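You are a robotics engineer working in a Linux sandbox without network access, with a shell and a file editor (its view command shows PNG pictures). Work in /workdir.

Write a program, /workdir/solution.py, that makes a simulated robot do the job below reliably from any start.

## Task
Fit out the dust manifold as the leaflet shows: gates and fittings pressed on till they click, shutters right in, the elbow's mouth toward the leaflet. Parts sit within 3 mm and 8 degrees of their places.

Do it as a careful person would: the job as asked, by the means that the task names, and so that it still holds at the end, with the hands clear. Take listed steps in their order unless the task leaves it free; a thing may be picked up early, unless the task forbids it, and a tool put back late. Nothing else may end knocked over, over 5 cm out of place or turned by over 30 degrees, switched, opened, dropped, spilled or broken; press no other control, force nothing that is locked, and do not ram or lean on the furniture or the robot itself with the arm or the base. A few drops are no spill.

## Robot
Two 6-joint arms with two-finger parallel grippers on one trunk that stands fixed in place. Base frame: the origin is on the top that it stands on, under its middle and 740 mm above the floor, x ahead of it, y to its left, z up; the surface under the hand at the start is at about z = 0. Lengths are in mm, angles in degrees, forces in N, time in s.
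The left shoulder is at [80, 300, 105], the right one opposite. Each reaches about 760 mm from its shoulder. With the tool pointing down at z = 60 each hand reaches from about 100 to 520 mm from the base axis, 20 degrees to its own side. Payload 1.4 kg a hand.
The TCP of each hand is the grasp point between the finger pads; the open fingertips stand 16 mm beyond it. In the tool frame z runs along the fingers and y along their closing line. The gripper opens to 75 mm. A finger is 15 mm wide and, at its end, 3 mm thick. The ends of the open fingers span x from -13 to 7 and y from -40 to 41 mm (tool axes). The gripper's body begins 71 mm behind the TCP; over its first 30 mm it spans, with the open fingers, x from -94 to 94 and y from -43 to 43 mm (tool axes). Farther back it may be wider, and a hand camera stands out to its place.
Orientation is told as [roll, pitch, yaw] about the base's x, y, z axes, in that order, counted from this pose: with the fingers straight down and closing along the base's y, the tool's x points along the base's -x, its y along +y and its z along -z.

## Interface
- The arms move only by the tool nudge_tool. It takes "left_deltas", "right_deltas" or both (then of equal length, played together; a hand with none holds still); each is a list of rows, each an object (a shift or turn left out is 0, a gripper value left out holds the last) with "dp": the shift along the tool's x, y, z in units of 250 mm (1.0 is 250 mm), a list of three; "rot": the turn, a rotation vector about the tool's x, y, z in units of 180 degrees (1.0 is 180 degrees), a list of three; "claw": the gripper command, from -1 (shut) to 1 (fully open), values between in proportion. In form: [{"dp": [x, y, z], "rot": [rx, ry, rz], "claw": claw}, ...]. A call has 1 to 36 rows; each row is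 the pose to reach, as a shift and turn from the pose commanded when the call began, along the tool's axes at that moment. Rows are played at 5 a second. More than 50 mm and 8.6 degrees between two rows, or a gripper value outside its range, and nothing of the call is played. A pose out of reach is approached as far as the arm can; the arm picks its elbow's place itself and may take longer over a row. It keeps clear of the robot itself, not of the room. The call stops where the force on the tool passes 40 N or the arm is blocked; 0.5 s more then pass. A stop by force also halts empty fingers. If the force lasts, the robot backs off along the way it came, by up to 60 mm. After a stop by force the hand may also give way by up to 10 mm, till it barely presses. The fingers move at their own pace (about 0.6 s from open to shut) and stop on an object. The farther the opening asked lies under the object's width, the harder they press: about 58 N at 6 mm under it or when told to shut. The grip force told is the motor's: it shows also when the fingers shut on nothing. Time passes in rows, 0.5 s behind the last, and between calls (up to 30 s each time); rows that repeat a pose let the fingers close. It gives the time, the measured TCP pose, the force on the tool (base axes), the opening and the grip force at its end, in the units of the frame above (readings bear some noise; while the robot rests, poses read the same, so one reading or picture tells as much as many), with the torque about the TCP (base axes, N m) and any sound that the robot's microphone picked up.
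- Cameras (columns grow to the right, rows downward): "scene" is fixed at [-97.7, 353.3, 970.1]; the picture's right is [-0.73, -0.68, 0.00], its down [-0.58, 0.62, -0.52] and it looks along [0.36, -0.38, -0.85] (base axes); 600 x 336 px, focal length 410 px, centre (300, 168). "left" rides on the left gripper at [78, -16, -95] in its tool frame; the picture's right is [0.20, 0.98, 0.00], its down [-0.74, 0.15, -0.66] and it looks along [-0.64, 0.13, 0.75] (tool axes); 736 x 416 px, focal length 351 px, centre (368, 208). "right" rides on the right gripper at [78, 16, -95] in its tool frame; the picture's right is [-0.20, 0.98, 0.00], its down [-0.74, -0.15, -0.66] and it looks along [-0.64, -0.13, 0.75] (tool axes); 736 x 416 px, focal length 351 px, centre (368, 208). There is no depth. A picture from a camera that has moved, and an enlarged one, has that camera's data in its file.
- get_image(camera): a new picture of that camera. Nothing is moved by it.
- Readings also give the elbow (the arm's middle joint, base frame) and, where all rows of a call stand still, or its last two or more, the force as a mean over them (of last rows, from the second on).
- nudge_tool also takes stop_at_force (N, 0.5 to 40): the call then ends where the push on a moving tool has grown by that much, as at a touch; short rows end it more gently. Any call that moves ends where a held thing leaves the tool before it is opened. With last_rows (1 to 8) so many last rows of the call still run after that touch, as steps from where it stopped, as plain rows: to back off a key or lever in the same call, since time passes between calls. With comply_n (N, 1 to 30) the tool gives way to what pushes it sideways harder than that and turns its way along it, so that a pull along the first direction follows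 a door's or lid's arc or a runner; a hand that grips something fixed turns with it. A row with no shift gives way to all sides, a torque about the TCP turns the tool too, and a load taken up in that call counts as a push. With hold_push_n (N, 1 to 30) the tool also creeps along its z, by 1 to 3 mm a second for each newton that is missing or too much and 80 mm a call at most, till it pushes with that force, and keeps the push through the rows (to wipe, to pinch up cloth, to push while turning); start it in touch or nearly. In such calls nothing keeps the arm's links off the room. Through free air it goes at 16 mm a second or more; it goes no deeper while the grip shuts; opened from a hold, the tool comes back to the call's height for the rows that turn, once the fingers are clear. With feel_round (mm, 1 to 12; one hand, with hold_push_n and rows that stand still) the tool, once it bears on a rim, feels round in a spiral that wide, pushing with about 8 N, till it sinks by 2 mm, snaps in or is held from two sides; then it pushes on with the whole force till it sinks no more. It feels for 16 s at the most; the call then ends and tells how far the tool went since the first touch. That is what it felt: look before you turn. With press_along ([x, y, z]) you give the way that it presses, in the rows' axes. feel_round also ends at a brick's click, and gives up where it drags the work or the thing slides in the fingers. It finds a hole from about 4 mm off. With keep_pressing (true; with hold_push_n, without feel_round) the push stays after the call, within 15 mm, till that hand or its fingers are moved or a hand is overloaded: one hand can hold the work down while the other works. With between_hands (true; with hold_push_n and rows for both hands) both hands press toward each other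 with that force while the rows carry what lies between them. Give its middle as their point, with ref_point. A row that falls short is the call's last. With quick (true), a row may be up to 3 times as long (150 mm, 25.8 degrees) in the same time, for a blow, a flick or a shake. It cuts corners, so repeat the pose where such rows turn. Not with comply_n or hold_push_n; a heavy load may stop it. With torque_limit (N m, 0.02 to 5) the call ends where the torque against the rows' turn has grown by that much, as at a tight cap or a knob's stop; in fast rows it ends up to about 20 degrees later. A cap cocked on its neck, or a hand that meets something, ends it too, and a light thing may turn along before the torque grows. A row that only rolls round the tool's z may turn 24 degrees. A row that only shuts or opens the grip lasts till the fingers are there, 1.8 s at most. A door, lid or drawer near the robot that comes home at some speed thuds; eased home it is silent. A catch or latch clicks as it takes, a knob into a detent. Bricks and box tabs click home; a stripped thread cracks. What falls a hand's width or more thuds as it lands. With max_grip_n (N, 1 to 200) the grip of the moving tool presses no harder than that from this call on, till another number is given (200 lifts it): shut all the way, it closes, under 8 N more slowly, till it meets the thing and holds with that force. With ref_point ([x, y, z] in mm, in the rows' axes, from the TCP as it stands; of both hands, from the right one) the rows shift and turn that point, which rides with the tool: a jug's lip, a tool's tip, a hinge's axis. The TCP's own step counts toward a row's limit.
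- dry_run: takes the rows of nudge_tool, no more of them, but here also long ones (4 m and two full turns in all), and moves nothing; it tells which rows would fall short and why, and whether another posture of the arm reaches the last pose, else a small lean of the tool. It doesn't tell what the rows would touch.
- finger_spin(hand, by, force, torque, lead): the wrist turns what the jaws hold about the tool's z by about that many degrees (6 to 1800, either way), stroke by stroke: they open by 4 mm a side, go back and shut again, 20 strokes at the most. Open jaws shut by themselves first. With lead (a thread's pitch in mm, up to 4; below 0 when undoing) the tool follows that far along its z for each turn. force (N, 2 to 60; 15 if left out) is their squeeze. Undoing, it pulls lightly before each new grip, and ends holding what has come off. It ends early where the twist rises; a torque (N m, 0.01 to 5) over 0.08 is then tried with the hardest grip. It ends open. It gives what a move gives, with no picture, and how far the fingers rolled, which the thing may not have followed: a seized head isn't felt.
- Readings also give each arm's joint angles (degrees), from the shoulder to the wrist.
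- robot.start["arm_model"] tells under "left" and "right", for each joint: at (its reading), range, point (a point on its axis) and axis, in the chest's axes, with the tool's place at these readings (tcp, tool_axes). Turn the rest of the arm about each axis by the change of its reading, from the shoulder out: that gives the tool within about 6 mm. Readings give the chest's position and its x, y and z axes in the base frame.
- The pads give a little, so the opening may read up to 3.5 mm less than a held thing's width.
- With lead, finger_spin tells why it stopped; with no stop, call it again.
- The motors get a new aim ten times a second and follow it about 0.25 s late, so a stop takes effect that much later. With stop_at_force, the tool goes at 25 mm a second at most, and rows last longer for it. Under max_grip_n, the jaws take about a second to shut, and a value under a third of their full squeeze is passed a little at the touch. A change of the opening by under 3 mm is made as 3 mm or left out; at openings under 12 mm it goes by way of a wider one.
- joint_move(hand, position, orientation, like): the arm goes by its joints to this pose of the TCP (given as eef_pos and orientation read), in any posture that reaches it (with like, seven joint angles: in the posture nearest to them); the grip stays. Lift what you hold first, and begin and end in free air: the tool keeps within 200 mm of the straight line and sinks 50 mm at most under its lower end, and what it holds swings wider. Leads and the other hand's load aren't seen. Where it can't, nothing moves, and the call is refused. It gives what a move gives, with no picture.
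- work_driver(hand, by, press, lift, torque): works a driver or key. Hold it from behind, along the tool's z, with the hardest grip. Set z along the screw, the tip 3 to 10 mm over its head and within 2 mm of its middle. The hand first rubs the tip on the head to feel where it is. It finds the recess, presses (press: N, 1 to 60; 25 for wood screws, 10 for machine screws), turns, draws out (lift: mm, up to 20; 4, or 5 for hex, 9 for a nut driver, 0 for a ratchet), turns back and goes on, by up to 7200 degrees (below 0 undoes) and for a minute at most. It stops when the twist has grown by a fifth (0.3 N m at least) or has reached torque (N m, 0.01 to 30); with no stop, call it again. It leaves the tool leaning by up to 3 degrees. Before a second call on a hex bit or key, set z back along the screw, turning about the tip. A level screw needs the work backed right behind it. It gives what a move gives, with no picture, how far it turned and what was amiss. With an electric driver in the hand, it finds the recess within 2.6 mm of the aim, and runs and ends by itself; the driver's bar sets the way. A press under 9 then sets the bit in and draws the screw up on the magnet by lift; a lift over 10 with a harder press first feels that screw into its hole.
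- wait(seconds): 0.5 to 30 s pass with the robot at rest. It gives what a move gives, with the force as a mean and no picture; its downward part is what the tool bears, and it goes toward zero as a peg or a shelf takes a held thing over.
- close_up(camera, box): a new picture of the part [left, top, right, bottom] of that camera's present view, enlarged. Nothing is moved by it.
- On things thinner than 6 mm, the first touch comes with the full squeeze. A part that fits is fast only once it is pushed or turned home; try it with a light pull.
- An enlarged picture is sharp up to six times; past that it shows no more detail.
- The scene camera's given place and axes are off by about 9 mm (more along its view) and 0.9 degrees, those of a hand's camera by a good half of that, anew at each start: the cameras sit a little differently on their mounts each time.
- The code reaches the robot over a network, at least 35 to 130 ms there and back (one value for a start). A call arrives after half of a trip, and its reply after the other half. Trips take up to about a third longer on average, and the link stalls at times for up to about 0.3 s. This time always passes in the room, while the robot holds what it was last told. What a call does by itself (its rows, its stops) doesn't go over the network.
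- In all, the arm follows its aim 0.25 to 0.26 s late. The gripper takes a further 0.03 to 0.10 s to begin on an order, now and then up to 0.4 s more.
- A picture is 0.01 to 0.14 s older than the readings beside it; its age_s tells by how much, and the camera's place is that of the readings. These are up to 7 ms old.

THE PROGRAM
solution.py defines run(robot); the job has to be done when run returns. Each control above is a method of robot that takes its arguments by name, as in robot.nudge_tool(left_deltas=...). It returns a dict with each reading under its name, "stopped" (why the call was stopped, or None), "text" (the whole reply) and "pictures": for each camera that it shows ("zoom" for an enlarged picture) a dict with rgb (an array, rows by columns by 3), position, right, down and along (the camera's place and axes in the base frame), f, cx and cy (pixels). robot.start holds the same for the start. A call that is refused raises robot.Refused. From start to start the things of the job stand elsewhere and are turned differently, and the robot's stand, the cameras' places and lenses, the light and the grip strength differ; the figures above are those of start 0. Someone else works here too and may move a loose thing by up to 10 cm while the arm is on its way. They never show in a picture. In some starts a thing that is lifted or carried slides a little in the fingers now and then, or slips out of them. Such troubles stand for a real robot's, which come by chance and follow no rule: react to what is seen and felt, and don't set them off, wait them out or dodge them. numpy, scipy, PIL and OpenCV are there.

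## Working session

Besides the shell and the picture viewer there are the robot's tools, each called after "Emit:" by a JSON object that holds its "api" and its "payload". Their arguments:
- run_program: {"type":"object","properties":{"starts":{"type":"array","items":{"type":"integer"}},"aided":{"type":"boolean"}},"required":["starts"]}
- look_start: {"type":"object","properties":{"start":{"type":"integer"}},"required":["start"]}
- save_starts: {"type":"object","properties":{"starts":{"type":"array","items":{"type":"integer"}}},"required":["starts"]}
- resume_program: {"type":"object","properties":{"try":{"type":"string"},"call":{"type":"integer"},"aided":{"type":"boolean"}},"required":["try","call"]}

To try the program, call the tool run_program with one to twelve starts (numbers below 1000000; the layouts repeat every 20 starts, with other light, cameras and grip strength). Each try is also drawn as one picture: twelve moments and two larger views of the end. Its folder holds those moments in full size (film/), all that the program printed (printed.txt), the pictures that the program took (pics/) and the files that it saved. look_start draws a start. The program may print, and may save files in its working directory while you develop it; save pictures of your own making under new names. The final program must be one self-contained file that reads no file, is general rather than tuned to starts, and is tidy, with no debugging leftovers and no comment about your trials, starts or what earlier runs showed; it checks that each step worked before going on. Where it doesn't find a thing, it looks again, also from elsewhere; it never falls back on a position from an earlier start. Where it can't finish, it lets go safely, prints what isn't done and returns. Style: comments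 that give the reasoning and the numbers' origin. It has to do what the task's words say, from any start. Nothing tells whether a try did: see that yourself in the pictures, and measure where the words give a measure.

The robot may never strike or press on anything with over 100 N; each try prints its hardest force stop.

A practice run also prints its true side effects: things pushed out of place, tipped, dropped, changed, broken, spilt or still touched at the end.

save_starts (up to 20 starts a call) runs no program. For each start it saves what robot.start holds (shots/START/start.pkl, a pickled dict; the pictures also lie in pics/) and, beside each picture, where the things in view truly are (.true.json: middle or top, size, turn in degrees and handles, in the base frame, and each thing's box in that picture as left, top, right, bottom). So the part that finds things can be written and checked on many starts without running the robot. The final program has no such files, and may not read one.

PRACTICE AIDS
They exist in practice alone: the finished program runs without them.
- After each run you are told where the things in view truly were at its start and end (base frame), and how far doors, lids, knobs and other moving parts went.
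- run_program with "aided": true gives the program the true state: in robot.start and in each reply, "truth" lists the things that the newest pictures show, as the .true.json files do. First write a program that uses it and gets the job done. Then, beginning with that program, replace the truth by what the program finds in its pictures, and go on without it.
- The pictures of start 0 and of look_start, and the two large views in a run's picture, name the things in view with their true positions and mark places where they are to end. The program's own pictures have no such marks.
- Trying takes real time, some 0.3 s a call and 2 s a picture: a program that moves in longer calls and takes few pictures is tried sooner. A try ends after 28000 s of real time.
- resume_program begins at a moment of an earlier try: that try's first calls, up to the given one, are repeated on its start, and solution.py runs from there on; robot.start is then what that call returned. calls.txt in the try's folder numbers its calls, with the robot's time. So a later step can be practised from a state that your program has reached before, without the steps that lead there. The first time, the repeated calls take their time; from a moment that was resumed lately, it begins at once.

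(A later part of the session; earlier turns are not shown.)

```bash
cd /workdir && ls && cat build.sh && wc -l s/*.py solution.py && tail -30 solution.py
```

```text
__pycache__
build.sh
d
dl.py
dump.py
ed.py
exp
lib.py
mont.py
pics
res.py
runs
s
sh.py
shots
solution.py
src
start0
tmp
#!/bin/bash
# usage: build.sh [dev files...]   (no args: final build)
cd /workdir
if [ $# = 0 ]; then cat s/*.py | grep -vE '^\s*(dbg|show|checkpoint)\(' > solution.py; else cat s/*.py > solution.py; fi
for f in "$@"; do cat d/$f.py >> solution.py; done
python3 -m py_compile solution.py && wc solution.py
    10 s/00_head.py
   194 s/10_geometry.py
    83 s/20_mesh.py
    64 s/30_gripper.py
   196 s/35_things.py
   193 s/40_vision.py
    66 s/45_manifold.py
   107 s/47_parts.py
   319 s/50_arm.py
   184 s/60_table.py
   204 s/70_scout.py
   179 s/80_plan.py
   334 s/85_work.py
    92 s/90_run.py
  2321 solution.py
  4546 total
        a.lens = View(dict(f=s['f'], cx=368, cy=208, rgb=np.zeros((416, 736, 3), np.uint8)), np.eye(4)); arms.append(a)
    W = Worker(arms, parts)
    for p, s in zip(parts, st['parts']):
        vars(p).update(s)
        p.doubts = s.get('doubts', 0)
        if 'upset' not in s: p.upset = p.last_place is not None
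        if p.move: m = Move.__new__(Move); vars(m).update(p.move, part=p, arm=arms[p.move['arm']]); p.move = m
    W.calibration.values, W.calibration.mounts, W.calibration.sightings, W.leaflet = st['values'], st['mounts'], st['sightings'], st['leaflet']
    W.random.bit_generator.state = st['random']
    vars(W).update(st.get('extra', {}))
    return W, stages
BLOB=b'eJztenk8VG/7P1laSFmjRVJJJaFIUvextCG7aGUwlrGMZrGFEEKDMLIlKopoU0SLe4gktEhoscsaEtqI7xhnej6fzzfRk+f7e/1er+f8MXPOzHuu633d7+u67vuce7zZoxy2szAOT6okhdWRuieelcLpjLEnY4lUipAj2cHJTdrUAk/ASjuQ7Um2GAIB40alcJsSsBZ4RyKJQLYgUSOpFA4GkkqZ6Wg5DomkarL4U9VYzaknqPpUSU1WTUF/qg0nhcOS5OaEHfvJDCtFalDg+LdsFFZlqra2tsYo/WC8aLKQqOZBaqnLQvJ5B24Ngmu2eFHbki6QKNgf3TKvBRb7Y7pG4r4AHtavuG3aHLStgmszkaJnYGvLk3Ciw2sYeI69okXpHEzRtTywb2cWIDtS8vbeCYM5i+e22aa0gpS7l77eG+6CpY809Lbi+sDQK4v4YmIF9BBvXJsIamDLuvu3cpXLAacu7+Cwwl2ofHXWLJ+edCiiqjK3fLM70rtV49O38hcg/fTWeQYK8YBKp0vhdMCTHUlE6iGqpA2HzayxEbCZw4yfXZM9gGrDF6TmnZB/dDlu0WOgzVVy/FxkGwwYLtjdm9QCXyU8vMF7Sg8RNW3JeWzQC4gjM/Y/i3gAXm82/XZ3Rz64WLvfNtpIitYdrPj2tIkWjNqZvsOJ/x0Uo3InqQi0A2q4/PtdjkY0ll8eHxhcf8VPPFSlr/PkY6jmvyhM+kwbPDLk8nRlaAtcr/JYwM7fEFlxtmZ+1Z5ekPBR+3mGTiFMPLuqWVEkH75LGFykLSiJmJuIciucsYOni5xVU0daIK9CTJSBRDuoLdKr3gdNpsQPS5lNtLW2Idk6WjPGU1KT5X9T5vRnEJZJKX1kKfVuN2334zxhTxNxWtLb1Yse4I0RF6tOuWRZQ8TDREdtWEIVuXCGZdu92H20yQYgIhfH4h/XDCg5ej4i8u3w5dtrWq065SA4+XhmUf9h5Gu5+SIO0AF3ydMUabub4e7I27W+4XmApVt5J2/cKBSITtbdbp8KlsYLy0duewZ7yWUhgp09sONCsbQkmzvy7wnEqcnJ4KcqxsrC8gREpOy8cQ282oxXnWV+DRL2x0bcf0ODGzrXkFrSzsLuYqGTeu0hQF5b/eX3R36wHsXt5llCVjOngW8iPouTz5UAfb2ZimfvXgAZ3kODeYso0NDVQTXwURAgofa+oDivPfJVPtZvwNVF0hH+83KAQUvTlbSiJBj6/cTVDQGJYDPq1wC1dx3FsVVdOOqDSwF2gz3OS+OOQJ7+WK/iqmDQg/Jj+mXas0FxOq6X5BXraaBq8J1xvMIhsAWNYz/KLwr1Ox+19xDFXRDaI3CnyZ8xhCTqL7Omv2jLgYWKGjSd46Iv2LQlEIHvqQDHboC89x1qbrTTRQ50RQeZ7RdDOEZMK5tUdZDJsuYyrdVhF2cVXEsWudTg2QVc1jT66W6rgY+a26pSyrWQwuFrn9/5vwGDIcoNxAUNQDutsUpzpA14nAu9fYxiRFuXOCxrk9UJlgcfkBXdnwOqLJdYqh1shGHpR7o7UknTkTWqScW1x29mARmqWXUCmz2sGnKsyO3KhIeGum1SZU6BlhiNObNUXGHmxv7Zp8siwEYUt7l235lA5RQQKrH1ickyC9Blm+CWfSUCilQs+85DsgIXyo8oHJaM+GEvAsVprhXY8pSUDRS8XA5Sn4XAke1Vs5eK+sM9FsuMO2RP/fDbidqTQ3GzB4TLYvVjQSPXivnZdoawNfoVb+iq06Ad5bcY9cu014PiCJvDyUaz74L1J2xMo974/YjjPMpPC/XLtCeF4riXxcSt3RI/lawJrOOpO862mRYZ50c5vwZBlJxUYsMWaiBNsjP4F3QZIiUP9gumByO0Ju71earNqpNmTWKyvVPSw9fQZp+DZuLhdtCdXMqSd6UeisUV6/el6SJaHUp7Nw62Ad0w/WBtsWaw65nqyJH9FaChktpqitegrf8Sap9IagCKuy+TOmc/gz3dj+KUQCf0wy/mORhEnI6sKXg5q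Lq5JAq45nh7JKqtgKc9Ba2X3kmA+t6KN4R0ifD+6vllHHMDwTmKBlf34+1QB8W9ip1/PG7LBfDxjtN8tSBn0LoxVsKnKALO8f+8qv7TIRBoZlq6n0SGsai9ARRXrnDAduuTXODVOq/vnX8oiMg1slKXjIRzo0/L1hk7AiPUL9OeB4pTtDsZ/BBzFiwghNQqGZEg362zqZYp3oDJjxP1ewq1x4/iHtl0DZ07dhNkNwbd/ChqBzPQOIJRfvNRv/yovRwUp9tPxqdtcp1K1hwVHDlUUqdHO7oTs/1Jy2YEOc/T8WW7IdIn9JxlL5shshhrMDhyWwsJWlIwd3a68aQzlG/dug/PPr0C5VYJDoObuuG1krcE6UUpUP+MSem1sh1IV7/Jjg7z95D2TdJaw70GxjUpBG46+QxeP6HjvqpfiTY0OyEoTLYMbJNYy5e4sADw6bJdONjUAy9vfM+BdZqWrFnW8viMdHcsuGXPd+Kp+wrg7O4nKnU5Eb4YJAQEh2sC9fTCUy/IvuBjloyXffYyqI/iBsOGDvtcugCWXMPIitTZgGyeB6lIKhV+ihUe0NLdDsU2OOcuIHtCEmpPAMWJ61bwlI/eAkqr2O7eMD4CyxxmUhBWP8h/x+Ps4Hoj2If6ZdpDUJztijhaZFkc6ElYVvxuixXAhdJuhvAc/8FvAPVbjtrrRnGnmzUXRmfTe2nd2Z0yCvIgFY2DyU8M9cu0txHFteW92tCyzmMqWZO/7rybysq1tNY92rlbBuWRbU32HGVmesjzxkGu+EpDJDj98acaVoQWdUX2oez1LZNmDWXbMsK1vlpQFBhKiXjRCtrWfCh2ymyAZlJSDhfD+JCvlgebUqitYA1PasfKpHSQP/pkXnZ8K7Dhube1mHiAJpRkZrp6ZiPI5RHeKHWwFW4uSck+HFsHqQ07Tgivn5YZ6myyRCIMTAI9JevFhJWTYF26My1kfjJMxDwomJfiAzGGUeYq0BtIKVjyqxvYw/cobga4qluakA3y2hJdgpNuAtaXinXGcyJAYXeTwrPnxyFX7MeQWMwxwLR3D8WZnyJxqLbmAv0QtwMvPMKBgnxiqrruCRgituhw1qAvSEL9zkDtGaG4Gf0375XdDwFduwhBD9R1YPV2KSJbgitg8nuI+mXa60Nxdp7xavuNssDSwu32qtccgTQaBzfKLwz1W4XaY+J2uxpYLLro8yNrWCfOmsLdj503PtJFFrx5eGRm4xbkqlYO2anCCGmeTRROuq+PfPrsuxwjrUErVdZbnHTAaNIZirA+VYovoBHGnjSmBdzphNQt9nOfa6XBXWWVESy1u2mlXJs+hL/rgCquu9LlrRrBJ9YBgXJyGaTtc563ln81LZaPVDxDoRR8eRIQ29RzCwrv6sFmSPZCyZvO8k97jkxH1mT0ZBqve3QauFWXVpXeRMCocK2k82AMLFtJKH1JtQIZB/bWpg14gAWtiaXRDfogBsWdjH5yxUD1AtA26i3fqLcPNgykCeo9i4CXL7qcHeUxgTLX206V2LpBpj1xFGdmYWrf8uQ6WBzACRQcvOBAp+pKgw++sASeMiQEW8KHqF+mPQEUN6OgwX6u8WmQv7e9v/jiAYDbZBZqE+YFrqP8MlC/g6i9QhQnsDda8vvQTXApim3bnBX7f8SxEeX3EPWLR+1dRHFVQp7qJQVuU8mawH1E9XPqO5A6abk9bSbSyCMfV9x5RQNkZJhbYZWFHpK2T6WUN3slTeaV22Nbd5lJe80NIdETQTefwO2tAVf3zesFFL57F77ZRsKDohoDB63UkVHtOYPFsrVAwEtGa9M5GnCYK7uma+174D2cEQwXHaBJOs/tV7bvArKbt2lUd5WAVBUnlhLDOhixWdvUQJwwHVmzScR7gN0vE3DL3fW9efcYIKjNLfFFrsFP7pcGQ/pOAc5j1nF23kfhOrvKTXzBkWBIdhznVbX8cM7Rc2D+p7sSbBf84fmjM+7kHPaCNSufdCePHgF+eyg61Sc9oRNqbwGKW63GgQlTzAT8nh9UU8pD4OD6rdXcw+5Qyr92W/OcU/Ar6jcOtSeC4mYdGTy03Cwc2PR2JA5pOkANkRuC5WohQADlV4X67UTtOaG4nCMJUqsKssB301C9V5E+UBaNwwPlJ4P6Zdr7huIsHx5yXn0sYipZk7V6Z5G6+XrEfVBuLW6mHCJXLJK3xEEfSc8Ikhg4Z4Cke+xLzPDYhlgkPLVyH5GftNcQV57c/e5WLTS25i4LXNMOxHZbGeISa4F3i4E0n+ACJLt7125dj3dA1JGnqqItGQ575fYkX2kDGYJql+0yD9DupBTcDvBoAk15rm9IvS0gCOBW8m2th96FxcRNzdMyQ/Wd0mFTs0gHK1TDLHSrrwO2FElSeGwm1H1RETlYcQo8Ntkey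4oPB4ZuRsl3Kj1/4L51x7DcTisACxQ7ln/XpEFO5fuYOYcSwUjDCsvXb6OAIW/SbgG6yhyoPREUd8/YMpcs/wA8ucTq+E0sAda8NioU0YyB1iO4unYp+j0N6pcFtVeI4hpMhUof1UYARy7NXcGXieBd6cueJE+fH/yGUb+VqD0m7lv9jV03mm4DfWOxKisRTWCExmGE8mP6bUXtYVHch1mLj/HW+U0la3y+qljnBKkjWQ2HFBc9kKVlvnzrk/vFBPEq0GuasVIX2f/ltUqwohTN1nP5NfL7fZNmjdScsHX7WpuhpXk9oNo0wSshMw9+YGmELP4vOOp5hZD1gY11r7+3Q/7EiHIO6QaA4fNOvehcDZ4N5OqKZhnQDrO5a9tGXgGk7TWn1CNbAAh0AWpO7bCMTaxDKvDodGQNqc75nnpQKvi09xJPwsYroBszV7LJPxc2h99/qzQ7CqhEzD8rcT4chJ84bh9yXA4OojjWHN25N4MfgkC9TBv2Jc8g8cHHe4QjV8CnPN2cpfVnADVm6IGORCDoRO0xcWlBgrlLQt+CgyLDewaTs+Gtdq60/u2XoVVexpJtxXT1UL/OqD0zFBejb+y8a95FAL8I38qLCgYO3nLC1ft9fvD7gvrNRu0Voji+ZsjBEkUDTnpZfnyNnoCKxsHkx/TLtOeI4koCVym9wfpOJWvwlRnrqqOUkNv3vcXfyinQZEf1O95fMUGEzvY/c03QQ95sDrua90YWCRUoVPzeozrpDLV25brjgztKgeDpkOMSGh0gljt3H4d5E/DWdWh7yzmHVkVU4a7kqAePgnTWp9Dj43PQ4lrg0QI0kp3MJG0saMV24RX6K7uAUKpFhId0ARCrynubq98AFXzWv8CxTUvWrG68mxW0pwJYnugqE2rIBiz6rpy+c57DmdivboG3rgNOA5aHF3N9IUXJ9UWMw9UfOP+VgUEhhzMBGRt//2bAbRhp9py6hCcYiCo59PJKegET7rRvm3cHAlbUnjOKuzrjcv7y2xVg1twvaW2hN+CH2qMfFy6Ihz5RmSPvLW7A2ajfGNTeHBTH+yWQt3RBGsg8/+zCnWu+4GqNmXeJ80XQoz/OTxr1O4zay0Fx2hE7PwmyPAb95NN6PCa+IBSN4yDKzxf1y7T3HsXdElvfKatyGc0aLGWmPRZjZY8lUQ9Rf6W4Ad9KTausLiBaG7SWqz4cBl0bjKaN1IPrL26J7fGzRVJf5CPyA6EgmPF5L1jCwPkALQ2DS6vIAsgo46iHTA3TtUza3bO7QGGa16sWO50pKS65EzEQY1zvRHA09MTGjHEytukRQMVQ2DEEB8ZT77FNGXZHjAOWSmG3x1qR6G9EW0ssVZOVwom3siLSI/55vcz7+/aKDf/PNldkfndzhbHJMcuKYGtBssU7/pHr+1JcUfFxNUCs/lBXlcpXIOJAG0gz6gOtOrTCfSd7wILBwCS4oRskSETKSfu3j7tmI2Ks/8gru8VuWV2XbKB6/sBgjkolrDm8nneBTjlkWXr8ms+RfBiROksqb9cz8H1gYeXn86fhuFeMrcMfea1jy0+6b7IJ6RG/rRQhvJ5WrFUZtUzACPmqyP65L1wfsTI4I7wjmQe5Epgr//51HbqXhLEk2NIVD6KwWxNsnSbM6ylR8Bb2U76jldYNjfcazIi5fAoKbJrzLHakGnrbgreKfiLIufzS2Qt1TsHGG+ZfWuiZv1BW6q2LjxN8RPa1vTeQCWwuf7lSM1INuIrOjS7XMwc+EgmsVpe7IVKo2aKkoTylzKfMdMG4meLJJKo2hZOIJztaEsfy2RHjRKVw22AxBEtTJ7yTKWbsezb7P1Ra7HYxa2NcM6TJP77SzPUOeEfWt+ioD0AW0RC74v4PwNL5q/RxgQHQU9FtYlj4cZwguzmGgP0jtyG4tYrGaxWRNQ7ncQXbZGhln4e8EFsjJNr5W5bFbn3Ew/9r3/cYNkQ7BaM6/23HeILNxDthHW0drak7Ef2MMvpRTuGwwhMsfkaFbapUhDcwjiEYFzt29DGbFmNapHAwdir/MKniXc5JDrwvAXFuBZlbI9rgnagbD6QvtsCquaTiJKoeQo6/F9Nv1Au0SAPL+CsLwN6nto0Jr/IB9aahKf7QOppFL3buysFj8I1bVl/V0ncwd1ai/tzZ7YCVf6nad8up7WNS2G2w9pb0jGG1og8fuW8s1jgyvW/afKRwEMZ2EKk2AwzWNoN/Iuzv7h+PccOx0KfwP3E6Op9WybuvFQjB4Wabh9+AvD/1c8XlXtDZUrCRkvAB1CfL573+2gFYPhpHzVzXyxgQHNcfOj2WqxM2Am6CL2q168CqOlh4bfTq4eCncEXfmXnuq6pg5sKrrA4iV2DOkHFrIj5tPFKhP3RaHh1Tn+0mgHA2+CV+zlmLf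CZZnnn9+DBSIp7chz9tgMgbNWz23SiJLHW6y2/JJ8lIYtwyutMgnPhPXf9OHm/5ptwVEtINu/ndtpwu9gPcHPejfYNqYPr9DqEFzmuRVaEXZpfWeAE1uedtR0d7QR5ROnIplw/YM1zERU0pg90VAs7HgmtA5oum7aaXiCDr0BKpW3R7SfM48DpyClNqjrh19DC0cdL0VwoLFSfDuJL9w1EVi1uutuDkc8jCxo3EFXUClrtbZKJreqD3I3P7szXt0HtQfgEevge091+I5yTaxqVU/kOnNnJp+IsDgohJ16qAzo+rEauPHsRzXKZI4gbe9PhSA+RuxU4ZipIEUrM0zKzXXWJcyp2sY8ugHa1WYwdu108pTL31lY810TIW2njrozco9J3hyuCP80X0++qTmg6P4eICYz27SPqw4bIWpsa1wMWhj0Pbwg2R8ojue946vaB6VxDtZdMD6PnKUfecdT7U22JzW+i2JDL/ertdsvhyILHUq/47zzuYfYvTSEK4HbifIea6Z07t/xG4w4wMMWWMG7PtYSkcThgC6cfSkdMCb48nE6gUNgLWkkr/Ej/+JS6f/jP6MpOIxUw8B4wtmJkef83oX8z+dtlgNkHmf0AF0Zrg+79HSmF3whN/NhX+5U6O96UBsbsXZGSc4DHnvgFuz0s7L7jrOGDrEW6qWuuOsOuuey465wa0R6y4iui4Fsdvw2FLnKC/8gHW8s9mSOfH6kTXh8eh1DPPe9s47UBZOE9FBL3QiwIk+2grpkhzjj2GSDJ1ssfQ5236AscKY2tPH/RD9GEnO40t1IMonJZ4sjldAE0W+vyLJdjSx56NvhKywNhjCNTIKWWf2qwBe+oVqyF6rw+goyjcVhgL+srB1M4R7+JIDaSwO+CdsVTGbcNYJoytpOj3EmMeOS1s8LZ0apqcFE4ShmD901uHfw3pJzaVh6P0ITjJq0kmY7f9uOVx2igXVabojqCfAyaO+b2C48z61o7pU54eAyNbKewWeCL9/BX9HPeW/qI2i3vb65MdR1kRxkj8choYC8ikNNrNM737RyA+p9/1hHytBsZBmnscLOfR/kngn5RQ/I/fM+2Jz+hWnUPeOrWAOFxsLUk241GMyW07qdyKqIFxuWcSsPQ73Umq4fM/pdujw7Pjta/yRNJ537D4lOZ5bgtTOppSjfn6vQfu/TOC+N+Qjjy2BMPRxoTjdMPa2+NdqLgC+hW998yeQe89uMJJ5JpIhomc/u3Se8cEJH8v/3Clk5A0Vr31TmxrAFjcwaI+kz6Sr1X4RsQPB4C9C116PlkTELXWXRn2o73Q+dAqS99lAeCN96c5zv1EcKMn7K3BKxyCM7xVKeJCBLnPL4w4uwXA9XuLZ+Podvys3QMWf/gAp0SygjERvBgf3JeMJVEV69izBFz1WK38pWBcrZaxpEh8GG8duEb6Z4G4JlbGXz9xLQwr78Z/2Dr2xolrmyT8iXqEQntrmMvmiXvEdk398vhL06RRz1h8YzmF6/1HuJxPNt26NPL/U3/Aff0RwjAjhL9VP451xq9DmKjwJ9KDWfhMPaa58DmsCVis44+6l/+/qHvaRLhprft6/rtRa1b0AEPlpxoDbi9BuYLBWi5AAU8DOtaJxRMQ41Fpyyz3l/Cg3qXTr+m454ih9CCPPvCf7U6rSsbQFr0MEs95FQT3eja5aSq4wPZvH5BNdEGe3+HJKL9UPknwv133yAsduYG0j5PVPSuj7vcksf7bhT8cHx8srjRx4e8Rd2u0MJkmkRiFL/+zwl9FzHywt+W/ha88kR7MwmfqMc2Fz25uT8b+qHvMf77uG8xoE+Gmte7tqgWCepQLwSk1lyNhMb1QbbZO8NAcP7B4YUulTrYT0uYl6Cke0wv6wc0Qv02FYG5vydF78qfgtXypJTNDrZC0JwQl9RoKKDuZv2JVZyBQ+bq6mDrSC8jPNGZqJsydGsmp173EjKahMr7/g7ov0NH1L/9F3X9ZztsiXDVNIjHqHvOzul+oWXIl/dZ/6155Ij2Ydc/UY7onfCIJi7UfL3xJxl3b+MKM0aTHFKPfv/1RH6Dtov2Twt8uf9EHGG9JBlMKadI+ULrh2NWUSz3A28djW75hBXwro3vv9NVTYIlwlv6CdjskWae4RmNvBTDTXarnldoDLLxVbQsMHOGLBQP1yxZrIj5mQS4ipSHQ+or1kpMV3uBUbbveG3ofCNVZKWTIzzI1klPvA6HlOvghwf6p9QFN13+7DSQFvAsuF3eZsA3kdFR/rvxFG/gtjSZuA115+YEK3n/aBtKcb2VGxP9Ti99tA0pTC+brP0IYb4ibkT9rAxPpwWwDTD0magO/o8e/2gAuZEyUsR6ACx07+w9X/ATsprni98s4aq227gKjj3fUKPk3AIOQ24T3w4GgK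yQ5c58cDunsXqvT7N8Ajfb7C2DouPVy3F/uHiUAzhgzo+vme2mYFYa7c5K8IbIwRov1uR9cKmkerE2X4knzDuXtJYJTIzn1ig+bx3cj+Xrvf/xOX9uuOK5MbOKKJ6cipWt+8TTwtzRiVDxjVvlnxZMe1Kncx/+34pUn0oNZ8Uw9/vMVr80oKW1Gzv58K4ceh3CssYxzkZAl0r2wUpQliEQ7sSda2FtJlPGHPzTRNQkYRq4Hjuf6DEau72RS+Utua/+/6UC/eObwO6M5aQcKXGOc5Hy2COp8LDguGtQLv2W9WSxoGA7i8mNEvN5bIsPqo74Fgb0gur3KMv5SEdTfPtP9ulA4VPbYi/SssUEkPi2PvV4UCQyiMRnqGApYrpp99tr3XrAod9bg9zyuqZGcege6Hco6ev7ewH98zfG6QuaU+C/WHDqbqTKGB6ZJo4kfOZAz73NpFP63AylPpAezAzH1mN4OROEwt8dY2P145sDY3/xLH/rlwzwnv943g69hJr7+UOSbJ7B8OGSn+bcuYKkDpC+lOyObB67mBeq8hydsasIzTe7AFNfmxmrhWphaur3StdUVkbK77vr5ZAlYliguFNbYA5M9KREbaEWQNqvkOskbTE2MqRdWxplu/hMG7f+rsLT/8vzFmoB1+8l+y+Rjwc+/T/Uq61Og7nshYZ3KU+BJOqskw90D+Qqbe29eJCOL7Bt8bqpfA+9GBl7NmtULw/tmmjeqPoF7al82LQwh0p7ol3Ygwz2Qbab/t456fnjxfOG1ud+eQg/L1L2z52+b7rF4vUcjw96461djwYknYBytsT95Cj35aFSWR8wPGu4FnfJ9Ro73NwHyo7LaSw8TgHrOc7MdOkcQw4aLpTfPqUITHdWvj8f+FxIQsvfBLE+Q89TJsH8tEblTLyr/uCgBZqS0Ph0Q8oQPvkh4GdLtxR8/UPbIcs50j8ahE7IiFbJtvxoNDhcbW9LPHs1NPhiDh1h6a+hBcuVu6jxT6AqerSFdLAaawJMlL//EGTfEW+WO9cUqVzis+FWyiD6vfNlNQcp4owFrspBH7wtXmka/951FxTugT4Kb9wz+aLj5+QLWLjru3uqGJPOr4dO91yWpV590N/Jng4GlcNJTwhLvwNgmn2tuSzK1xjpiCRgSnkClcOiq7VTYSB17loEhMXbScVpsLCzB840adjZzFdULyEm7Uo4IcjlS2GwdLajB89OIrur3NviY+C78rPTmdYgKmTLHBkM0Jds6kjbIjW28zxo7xVpjCdRgjm3JjqdZyGTp/wH3pUxN'
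MOVES=12
_run = run
def run(robot):
    global _robot, MOST_STEPS
    _robot = robot = Rec(robot); t0 = _time.time()
    if 'BLOB' in globals():
        W, stages = resumed(robot, BLOB); named(W); MOST_STEPS = MOVES
        work(W, stages, list(PORTS * 2)); stand_down(W)
        print('done', [str(p) for p in W.parts if not p.fitted])
    else:
        _run(robot)
    print(robot.n, robot.t, round(_time.time() - t0), round(_time.process_time()))
_winit = Worker.__init__
def _winit2(self, *a): _winit(self, *a); named(self)
Worker.__init__ = _winit2
_cal = Worker.calibrate
def _cal2(self): _cal(self); _robot.note('search')
Worker.calibrate = _cal2
```

Emit:
{"api": "resume_program", "payload": {"try": "031_start64", "call": 411, "aided": true}}

```text
start 64: the program ran to its end; ended at 1291 s after 217 calls; force stops 0; side effects: none; picture: runs/032_start64/film.png
truly, at the start (base frame, mm): gate shutter middle [260.0, 61.0, 10.0], turned -73.0 degrees; gate shutter middle [188.0, -59.0, 10.0], turned -101.0 degrees; gate shutter middle [164.0, 224.0, 10.0], turned 10.0 degrees; gate shutter middle [161.0, -239.0, 10.0], turned -101.0 degrees; red blast gate middle [319.0, -25.0, 25.0], turned 175.0 degrees; black elbow middle [391.0, 367.0, 23.0], turned 27.0 degrees; yellow blast gate middle [277.0, 199.0, 25.0], turned 124.0 degrees; grey reducer middle [318.0, -321.0, 21.0], turned -166.0 degrees; green blast gate middle [298.0, -143.0, 25.0], turned -110.0 degrees; ribbed hose cuff middle [282.0, 310.0, 27.0], turned 62.0 degrees; blue blast gate middle [404.0, 260.0, 25.0], turned 156.0 degrees; blanking cap middle [411.0, -395.0, 12.0], turned -84.0 degrees; pointed infill middle [450.0, -496.0, 10.0], turned 0.0 degrees; pointed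 infill middle [330.0, -496.0, 10.0], turned 0.0 degrees; under bar middle [388.0, -546.0, 10.0], turned 0.0 degrees; under bar middle [388.0, -590.0, 10.0], turned 0.0 degrees
truly, at the end (base frame, mm): gate shutter middle [408.0, -135.0, 88.0], turned -90.0 degrees; gate shutter middle [408.0, 136.0, 88.0], turned -94.0 degrees; gate shutter middle [408.0, -45.0, 88.0], turned -90.0 degrees; gate shutter middle [408.0, 45.0, 88.0], turned -90.0 degrees; red blast gate middle [420.0, 135.0, 82.0], turned -93.0 degrees; black elbow middle [391.0, 367.0, 23.0], turned 27.0 degrees; yellow blast gate middle [420.0, 45.0, 82.0], turned -90.0 degrees; grey reducer middle [332.0, 82.0, 21.0], turned 169.0 degrees; green blast gate middle [420.0, -45.0, 82.0], turned -90.0 degrees; ribbed hose cuff middle [420.0, -45.0, 116.0], turned 79.0 degrees; blue blast gate middle [420.0, -135.0, 82.0], turned -90.0 degrees; blanking cap middle [420.0, -135.0, 101.0], turned -104.0 degrees; pointed infill middle [330.0, -496.0, 10.0], turned 0.0 degrees; under bar middle [388.0, -546.0, 10.0], turned 0.0 degrees; pointed infill middle [450.0, -496.0, 10.0], turned 0.0 degrees; halved infill middle [215.0, -580.0, 10.0], turned -90.0 degrees
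Setback: no way is found to take the steel shutter.
  [623] heard: thud
Setback: the left arm was stopped: stopped in row 6 (left hand): the held thing left the tool; the commanded pose is now the measured one.
done ['black elbow', 'grey reducer']
628 1291.3 335 52
```

```bash
cd /workdir && cat s/00_head.py s/10_geometry.py s/20_mesh.py s/30_gripper.py
```

```text
"""Fits out the dust manifold: four gates, four shutters, and then the elbow, reducer, cuff and cap.

The arms are soft and their readings are degrees off, so all that has to be exact is measured in
the hands' pictures, by fitting meshes of the things to the edges there:
  1. Each camera is shown the manifold from several postures, which calibrates its arm.
  2. The table is searched for the parts, and a series of grips is planned for each.
  3. A part is brought to its seat with both in one picture. It is then pressed harder and harder
     till it clicks or, if it is a shutter, slid in lightly and looked at afterwards.
A step that doesn't come off is a setback: the hand is freed, and the job goes on from what is seen.
"""
import copy
import itertools

import cv2
import numpy as np
from scipy.optimize import least_squares
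from scipy.spatial.transform import Rotation


# ---------------------------------------------------------------------------------------------
# Poses: 4 x 4 matrices (or stacks of them), in mm and degrees.

UP = np.array([0, 0, 1.0])


def turn(axis, degrees):
    a = np.radians(degrees)
    T = np.tile(np.eye(4), np.shape(a) + (1, 1))
    i, j = (axis + 1) % 3, (axis + 2) % 3
    T[..., i, i], T[..., i, j], T[..., j, i], T[..., j, j] = np.cos(a), -np.sin(a), np.sin(a), np.cos(a)
    return T


def rx(degrees):
    return turn(0, degrees)


def ry(degrees):
    return turn(1, degrees)


def rz(degrees):
    return turn(2, degrees)


def shift(x, y, z):
    T = np.tile(np.eye(4), np.broadcast(x, y, z).shape + (1, 1))
    T[..., 0, 3], T[..., 1, 3], T[..., 2, 3] = x, y, z
    return T


def inv(T):
    I = np.zeros_like(T)
    I[..., :3, :3] = np.swapaxes(T[..., :3, :3], -1, -2)
    I[..., :3, 3:] = -I[..., :3, :3] @ T[..., :3, 3:]
    I[..., 3, 3] = 1
    return I


def apply(T, points):
    points = np.asarray(points, float)
    if points.ndim == 1:
        return T[..., :3, :3] @ points + T[..., :3, 3]
    return points @ np.swapaxes(T[..., :3, :3], -1, -2) + T[..., None, :3, 3]


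def norm(v):
    return np.linalg.norm(v, axis=-1)


def unit(v):
    return v / np.maximum(norm(v), 1e-9)[..., None]


def dot(a, b):
    return np.einsum('...i,...i->...', a, b)


def rotvec(T):
    return Rotation.from_matrix(T[..., :3, :3]).as_rotvec(degrees=True)


def twist(change, pivot):
    """The motion that turns by the rotation vector change[3:] about the pivot and shifts by change[:3]."""
    T = np.eye(4)
    T[:3, :3] = Rotation.from_rotvec(change[3:], degrees=True).as_matrix()
    T[:3, 3] = pivot + change[:3] - T[:3, :3] @ pivot
    return T


def between(A, B, point=(0, 0, 0)):
    """How a point of pose A shifts, and how A turns, on the way to pose B."""
    return np.r_[apply(B, point) - apply(A, point), rotvec(B @ inv(A))]


def heading(v):
    return np.degrees(np.arctan2(v[..., 1], v[..., 0]))


def wrapped(degrees):
    return (degrees + 180) % 360 - 180


# ---------------------------------------------------------------------------------------------
# Solids, for keeping clear of things: (frame, half sizes in x, y, z, rounding about z).

def box(x0, x1, y0, y1, z0, z1):
    return shift((x0 + x1) / 2, (y0 + y1) / 2, (z0 + z1) / 2), ((x1 - x0) / 2, (y1 - y0) / 2, (z1 - z0) / 2, 0)


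def drum(radius, z0, z1):
    return shift(0, 0, (z0 + z1) / 2), (0, 0, (z1 - z0) / 2, radius)


def placed(T, solids):
    return [(T @ frame, size) for frame, size in solids]


def clearance(solids, balls):
    """The gap between each ball (x, y, z, radius) and the nearest solid; gaps over 60 mm are told as 60."""
    flat = balls.reshape(-1, 4)
    gap = np.full(len(flat), 60.0)
    for frame, (a, b, c, rounding) in solids:
        near = np.flatnonzero(norm(flat[:, :3] - frame[:3, 3]) - flat[:, 3] < 60 + np.hypot(np.hypot(a, b) + rounding, c))
        if len(near):
            p = np.abs((flat[near, :3] - frame[:3, 3]) @ frame[:3, :3]) - (a, b, c)
            out = np.maximum(p, 0)
            side = np.hypot(out[:, 0], out[:, 1]) + np.minimum(np.maximum(p[:, 0], p[:, 1]), 0) - rounding
            d = np.hypot(np.maximum(side, 0), out[:, 2]) + np.minimum(np.maximum(side, p[:, 2]), 0)
            gap[near] = np.minimum(gap[near], d - flat[near, 3])
    return gap.reshape(balls.shape[:-1])


def screened(solids, eye, points):
    """Which lines of sight pass through one of the solids, each taken as a box."""
    hit = np.zeros(np.broadcast(eye[..., 0], points[..., 0]).shape, bool)
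    for frame, (a, b, c, rounding) in solids:
        half = np.array([a + 0.9 * rounding, b + 0.9 * rounding, c])
        start, way = (eye - frame[:3, 3]) @ frame[:3, :3], (points - eye) @ frame[:3, :3] + 1e-9
        t0, t1 = (-half - start) / way, (half - start) / way
        hit |= np.maximum(np.minimum(t0, t1).max(-1), 0) < np.minimum(np.maximum(t0, t1).min(-1), 1)
    return hit


def carried(T, balls):
    points = apply(T, balls[:, :3])
    return np.concatenate([points, np.broadcast_to(balls[:, 3:], points.shape[:-1] + (1,))], axis=-1)


def lowest(T, balls):
    return (apply(T, balls[:, :3])[..., 2] - balls[:, 3]).min(-1)


# ---------------------------------------------------------------------------------------------
# The arms' links. Lengths and ranges are those of robot.start["arm_model"]; side is 1 for the
# left arm and -1 for the right, and the six angles count the same way on both.

DOWN = np.diag([-1.0, 1.0, -1.0, 1.0])          # the tool pointing straight down
JOINT_AXES = (2, 1, 1, 1, 0, 2)
LOWEST = np.array([-148.0, -88, 21, -88, -88, -118])      # the elbow is kept short of straight, which is 14
HIGHEST = np.array([148.0, 118, 175, 88, 88, 118])


def links(side, q):
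    """The frames behind each of the six joints, and the tool's."""
    q = np.moveaxis(np.asarray(q, float), -1, 0)
    base = shift(60, 300 * side, 105) @ rz(q[0])
    upper = base @ shift(20, 0, 0) @ ry(q[1])
    fore = upper @ shift(0, 0, 264) @ ry(q[2] - 90)
    wrist = fore @ shift(245, 0, 60) @ ry(q[3] - 90)
    knuckle = wrist @ shift(0, 0, -74) @ rx(q[4])
    hand = knuckle @ rz(q[5])
    return base, upper, fore, wrist, knuckle, hand, hand @ DOWN @ shift(44, 0, 166.3)


def tool_pose(side, q):
    return links(side, q)[-1]


def joint_angles(side, T):
    """The joint angles that put the tool at T, elbow up; NaN where it is out of reach."""
    w = apply(T, (-44, 0, -166.3)) - (60, 300 * side, 105)
    swing = heading(w)
    M = rz(-swing) @ T @ DOWN
    pitch = np.arctan2(M[..., 0, 2], M[..., 2, 2])
    r, z = np.hypot(w[..., 0], w[..., 1]) - 20 + 74 * np.sin(pitch), w[..., 2] + 74 * np.cos(pitch)
    upper, fore = 264.0, np.hypot(245, 60)
    cosine = (r * r + z * z - upper ** 2 - fore ** 2) / (2 * upper * fore)
    bend = np.arccos(np.where(np.abs(cosine) <= 1, cosine, np.nan))
    lift = np.arctan2(r, z) - np.arctan2(fore * np.sin(bend), upper + fore * np.cos(bend))
    elbow = bend + np.arctan2(60, 245)
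    rest = [lift, elbow, pitch + np.pi - lift - elbow, np.arcsin(np.clip(-M[..., 1, 2], -1, 1)),
            np.arctan2(M[..., 1, 0], M[..., 1, 1])]
    return np.stack([swing] + [np.degrees(a) for a in rest], axis=-1)


def jacobian(side, q, point):
    """Shift (mm) and turn (degrees) of a point that rides on the tool, per degree of each joint."""
    frames = links(side, q)
    axes = np.array([frame[:3, k] for frame, k in zip(frames, JOINT_AXES)])
    arms = np.array([point - frame[:3, 3] for frame in frames[:6]])
    return np.r_[np.radians(np.cross(axes, arms)).T, axes.T]


# ---------------------------------------------------------------------------------------------
# Meshes, for finding things in pictures by their edges. A skin is (corners, triangles).

def loft(rings, caps=False):
    """A skin over closed rings of equally many points; each runs anticlockwise about the way to the next."""
    rings = np.asarray(rings, float)
    count, n = rings.shape[:2]
    faces = []
    for i in range(count - 1):
        for j in range(n):
            a, b = i * n + j, i * n + (j + 1) % n
            faces += [(a, b, b + n), (a, b + n, a + n)]
    if caps:
        last = (count - 1) * n
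        faces += [(0, j + 1, j) for j in range(1, n - 1)] + [(last, last + j, last + j + 1) for j in range(1, n - 1)]
    return rings.reshape(-1, 3), np.array(faces)


def circle(radius, z, n=40):
    a = np.arange(n) * 2 * np.pi / n
    return np.c_[radius * np.cos(a), radius * np.sin(a), np.full(n, z)]


def lathe(profile, n=40):
    return loft([circle(radius, z, n) for radius, z in profile])


def block(x0, x1, y0, y1, z0, z1):
    return loft([[(x0, y0, z), (x1, y0, z), (x1, y1, z), (x0, y1, z)] for z in (z0, z1)], caps=True)


def moved(T, skin):
    return apply(T, skin[0]), skin[1]


class Mesh:
    """Triangles, which hide things, and short pieces of their edges, which show in a picture."""

    def __init__(self, *skins, piece=3.2):
        triangles, pieces = [], []
        for corners, faces in skins:
            tri = corners[faces]
            normals = np.cross(tri[:, 1] - tri[:, 0], tri[:, 2] - tri[:, 0])
            real = norm(normals) > 1e-6
            triangles.append(tri[real])
            edges = {}
            for t, normal in zip(np.round(tri[real], 4), unit(normals[real])):
                for i in range(3):
                    edges.setdefault(tuple(sorted((tuple(t[i]), tuple(t[i - 1])))), []).append(normal)
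            for ends, normals in edges.items():
                flatness = normals[0] @ normals[1] if len(normals) > 1 else -1.0
                if flatness < 0.99999:
                    a, b = np.array(ends)
                    count = int(np.ceil(norm(b - a) / piece))
                    rest = np.r_[unit(b - a), normals[0], normals[-1], flatness]
                    pieces += [np.r_[a + (b - a) * (k + 0.5) / count, rest] for k in range(count)]
        self.triangles = tri = np.concatenate(triangles)
        self.normals = np.cross(tri[:, 1] - tri[:, 0], tri[:, 2] - tri[:, 0])
        e = np.array(pieces)
        self.at, self.along, self.one_side, self.other_side = e[:, 0:3], e[:, 3:6], e[:, 6:9], e[:, 9:12]
        self.crease = e[:, 12] < 0.94           # a bend of over 20 degrees shows as a step in the shading
        self.corners = np.unique(np.round(tri.reshape(-1, 3), 3), axis=0)
        self.skin = tri.reshape(-1, 3), np.arange(3 * len(tri)).reshape(-1, 3)
        self.middle = (self.corners.min(0) + self.corners.max(0)) / 2

    def facing(self, M):
        """The triangles that face a camera, in its frame; M is the mesh's pose in that frame."""
        tri = apply(M, self.triangles[dot(inv(M)[:3, 3] - self.triangles[:, 0], self.normals) > 0])
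        return tri[tri[:, :, 2].min(1) > 5]


def covered(rays, depths, triangles):
    """Which of a camera's rays (x / z, y / z) meet a triangle nearer than the given depths."""
    if not len(triangles) or not len(rays):
        return np.zeros(len(rays), bool)
    flat = triangles[:, :, :2] / triangles[:, :, 2:]
    triangles = triangles[np.all((flat.max(1) > rays.min(0)) & (flat.min(1) < rays.max(0)), axis=1)]
    weights = np.linalg.inv(triangles[np.abs(np.linalg.det(triangles)) > 1e-3]).astype(np.float32)
    rays = np.c_[rays, np.ones(len(rays))].astype(np.float32)
    a, b, c = (rays @ weights[:, :, k].T for k in range(3))
    return np.any((np.minimum(np.minimum(a, b), c) >= 0) & ((a + b + c) * depths[:, None] > 1), axis=1)


# ---------------------------------------------------------------------------------------------
# The gripper in the tool's frame, as measured in its own and in the other hand's camera. The
# right gripper is the mirror image of the left.

FINGER_BACK = np.array([(-63, -94), (-60, -94), (-52, -74.3), (-40, -54.7), (-25, -39.3), (-10, -24.6),
                        (5, -14.0), (16, -3.7)])        # (z, x) along the edge that is far from the camera


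def finger_rings(side, opening, near):
    """Cross sections of the finger that is nearer to the camera, or of the other one."""
    base = [(-63, 24.2), (-54.5, 23.6)] if near else [(-60.5, 21.8), (-47.9, 20.8)]
    outer = np.array(base + [(-12.1, 7.1), (16, 2.7)])
    rings = []
    for z in sorted(set(outer[:, 0]) | set(FINGER_BACK[2:, 0])):
        x0, x1 = np.interp(z, *FINGER_BACK.T), np.interp(z, [-60, 16], [9.3, 7])
        y0, y1 = np.interp(z, [-52, -10], [3.7, 0]), np.interp(z, *outer.T)
        y2 = min(y1, y0 + np.interp(z, [-60, -50, 16], [21, 9, 2]))
        ring = np.array([(x0, y0, z), (x1, y0, z), (x1, y1, z), (x0, y2, z)]) + (0, opening / 2, 0)
        rings.append((ring * (1, -1, 1))[::-1] if near == (side > 0) else ring)
    return rings


def finger_skins(side, opening):
    return [loft(finger_rings(side, opening, near), caps=True) for near in (True, False)]


def gripper_skins(side, opening):
    """All of the gripper that its camera can see: the fingers, the far finger's rack and the palm."""
    rack = sorted((side * (opening / 2 - 37), side * (opening / 2 + 26)))
    return finger_skins(side, opening) + [block(-94, 11, *rack, -72, -60), block(-90, 4, -46, 46, -100, -68)]


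def gripper_balls(side, opening):
    """Points on the fingers' faces, and balls that fill the palm, the motors and the camera on its stalk."""
    balls = []
    for z in (16, 11, 5, -3, -12, -25, -40, -52, -62):
        x0 = np.interp(z, *FINGER_BACK.T)
        faces = np.interp(z, [-52, -10], [3.7, 0]), np.interp(z, [-54, -12, 16], [24, 7.1, 2.7])
        balls += [(x, s * (y + opening / 2), z, 0) for x in np.linspace(x0, 7.5, int(2 - x0 / 11))
                  for y in faces for s in (1, -1)]
    balls += [(x, y, -74, 12) for x in (-80, -55, -30, -5) for y in (-32, 0, 32)]
    balls += [(-44, 0, z, 33) for z in (-100, -135, -170)] + [(-82, 0, -100, 20)]
    balls += [(86, -18 * side, -105, 18)] + [(x, -x / 5 * side, x / 8 - 118, 10) for x in (0, 20, 40, 60)]
    return np.array(balls, float)


def arm_balls(side, q):
    """Balls that fill the arm from the middle of its upper link to the wrist's motor."""
    _, upper, fore, wrist = links(side, q)[:4]
    return np.concatenate([
        carried(upper, np.array([(0, 0, z, 45.0) for z in (110, 160, 210, 264)])),
        carried(fore, np.array([(x, 0, 60, 42.0) for x in (20, 75, 130, 185, 245)])),
        carried(wrist, np.array([(0, 0, -40, 36.0), (62, 0, -74, 42.0), (55, 0, -30, 30.0)]))], axis=-2)


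def arm_solids(side, q):
    """Solids round an arm: its foot and upper link, as wide as dry_run keeps the hand off them, and the rest."""
    _, upper, fore, wrist, _, _, tool = links(side, q)
    near = placed(shift(60, 300 * side, 0), [drum(50, 0, 140), box(-35, 40, -110, 110, 0, 66)])
    near += placed(upper, [drum(48, -45, 300)])
    far = placed(fore, [box(-35, 280, -45, 45, -35, 100)]) + placed(wrist, [box(-40, 105, -45, 45, -115, 35)])
    return near, far + placed(tool, [box(-100, 20, -62, 62, -205, 16), box(20, 105, -40, 40, -125, -85)])
```

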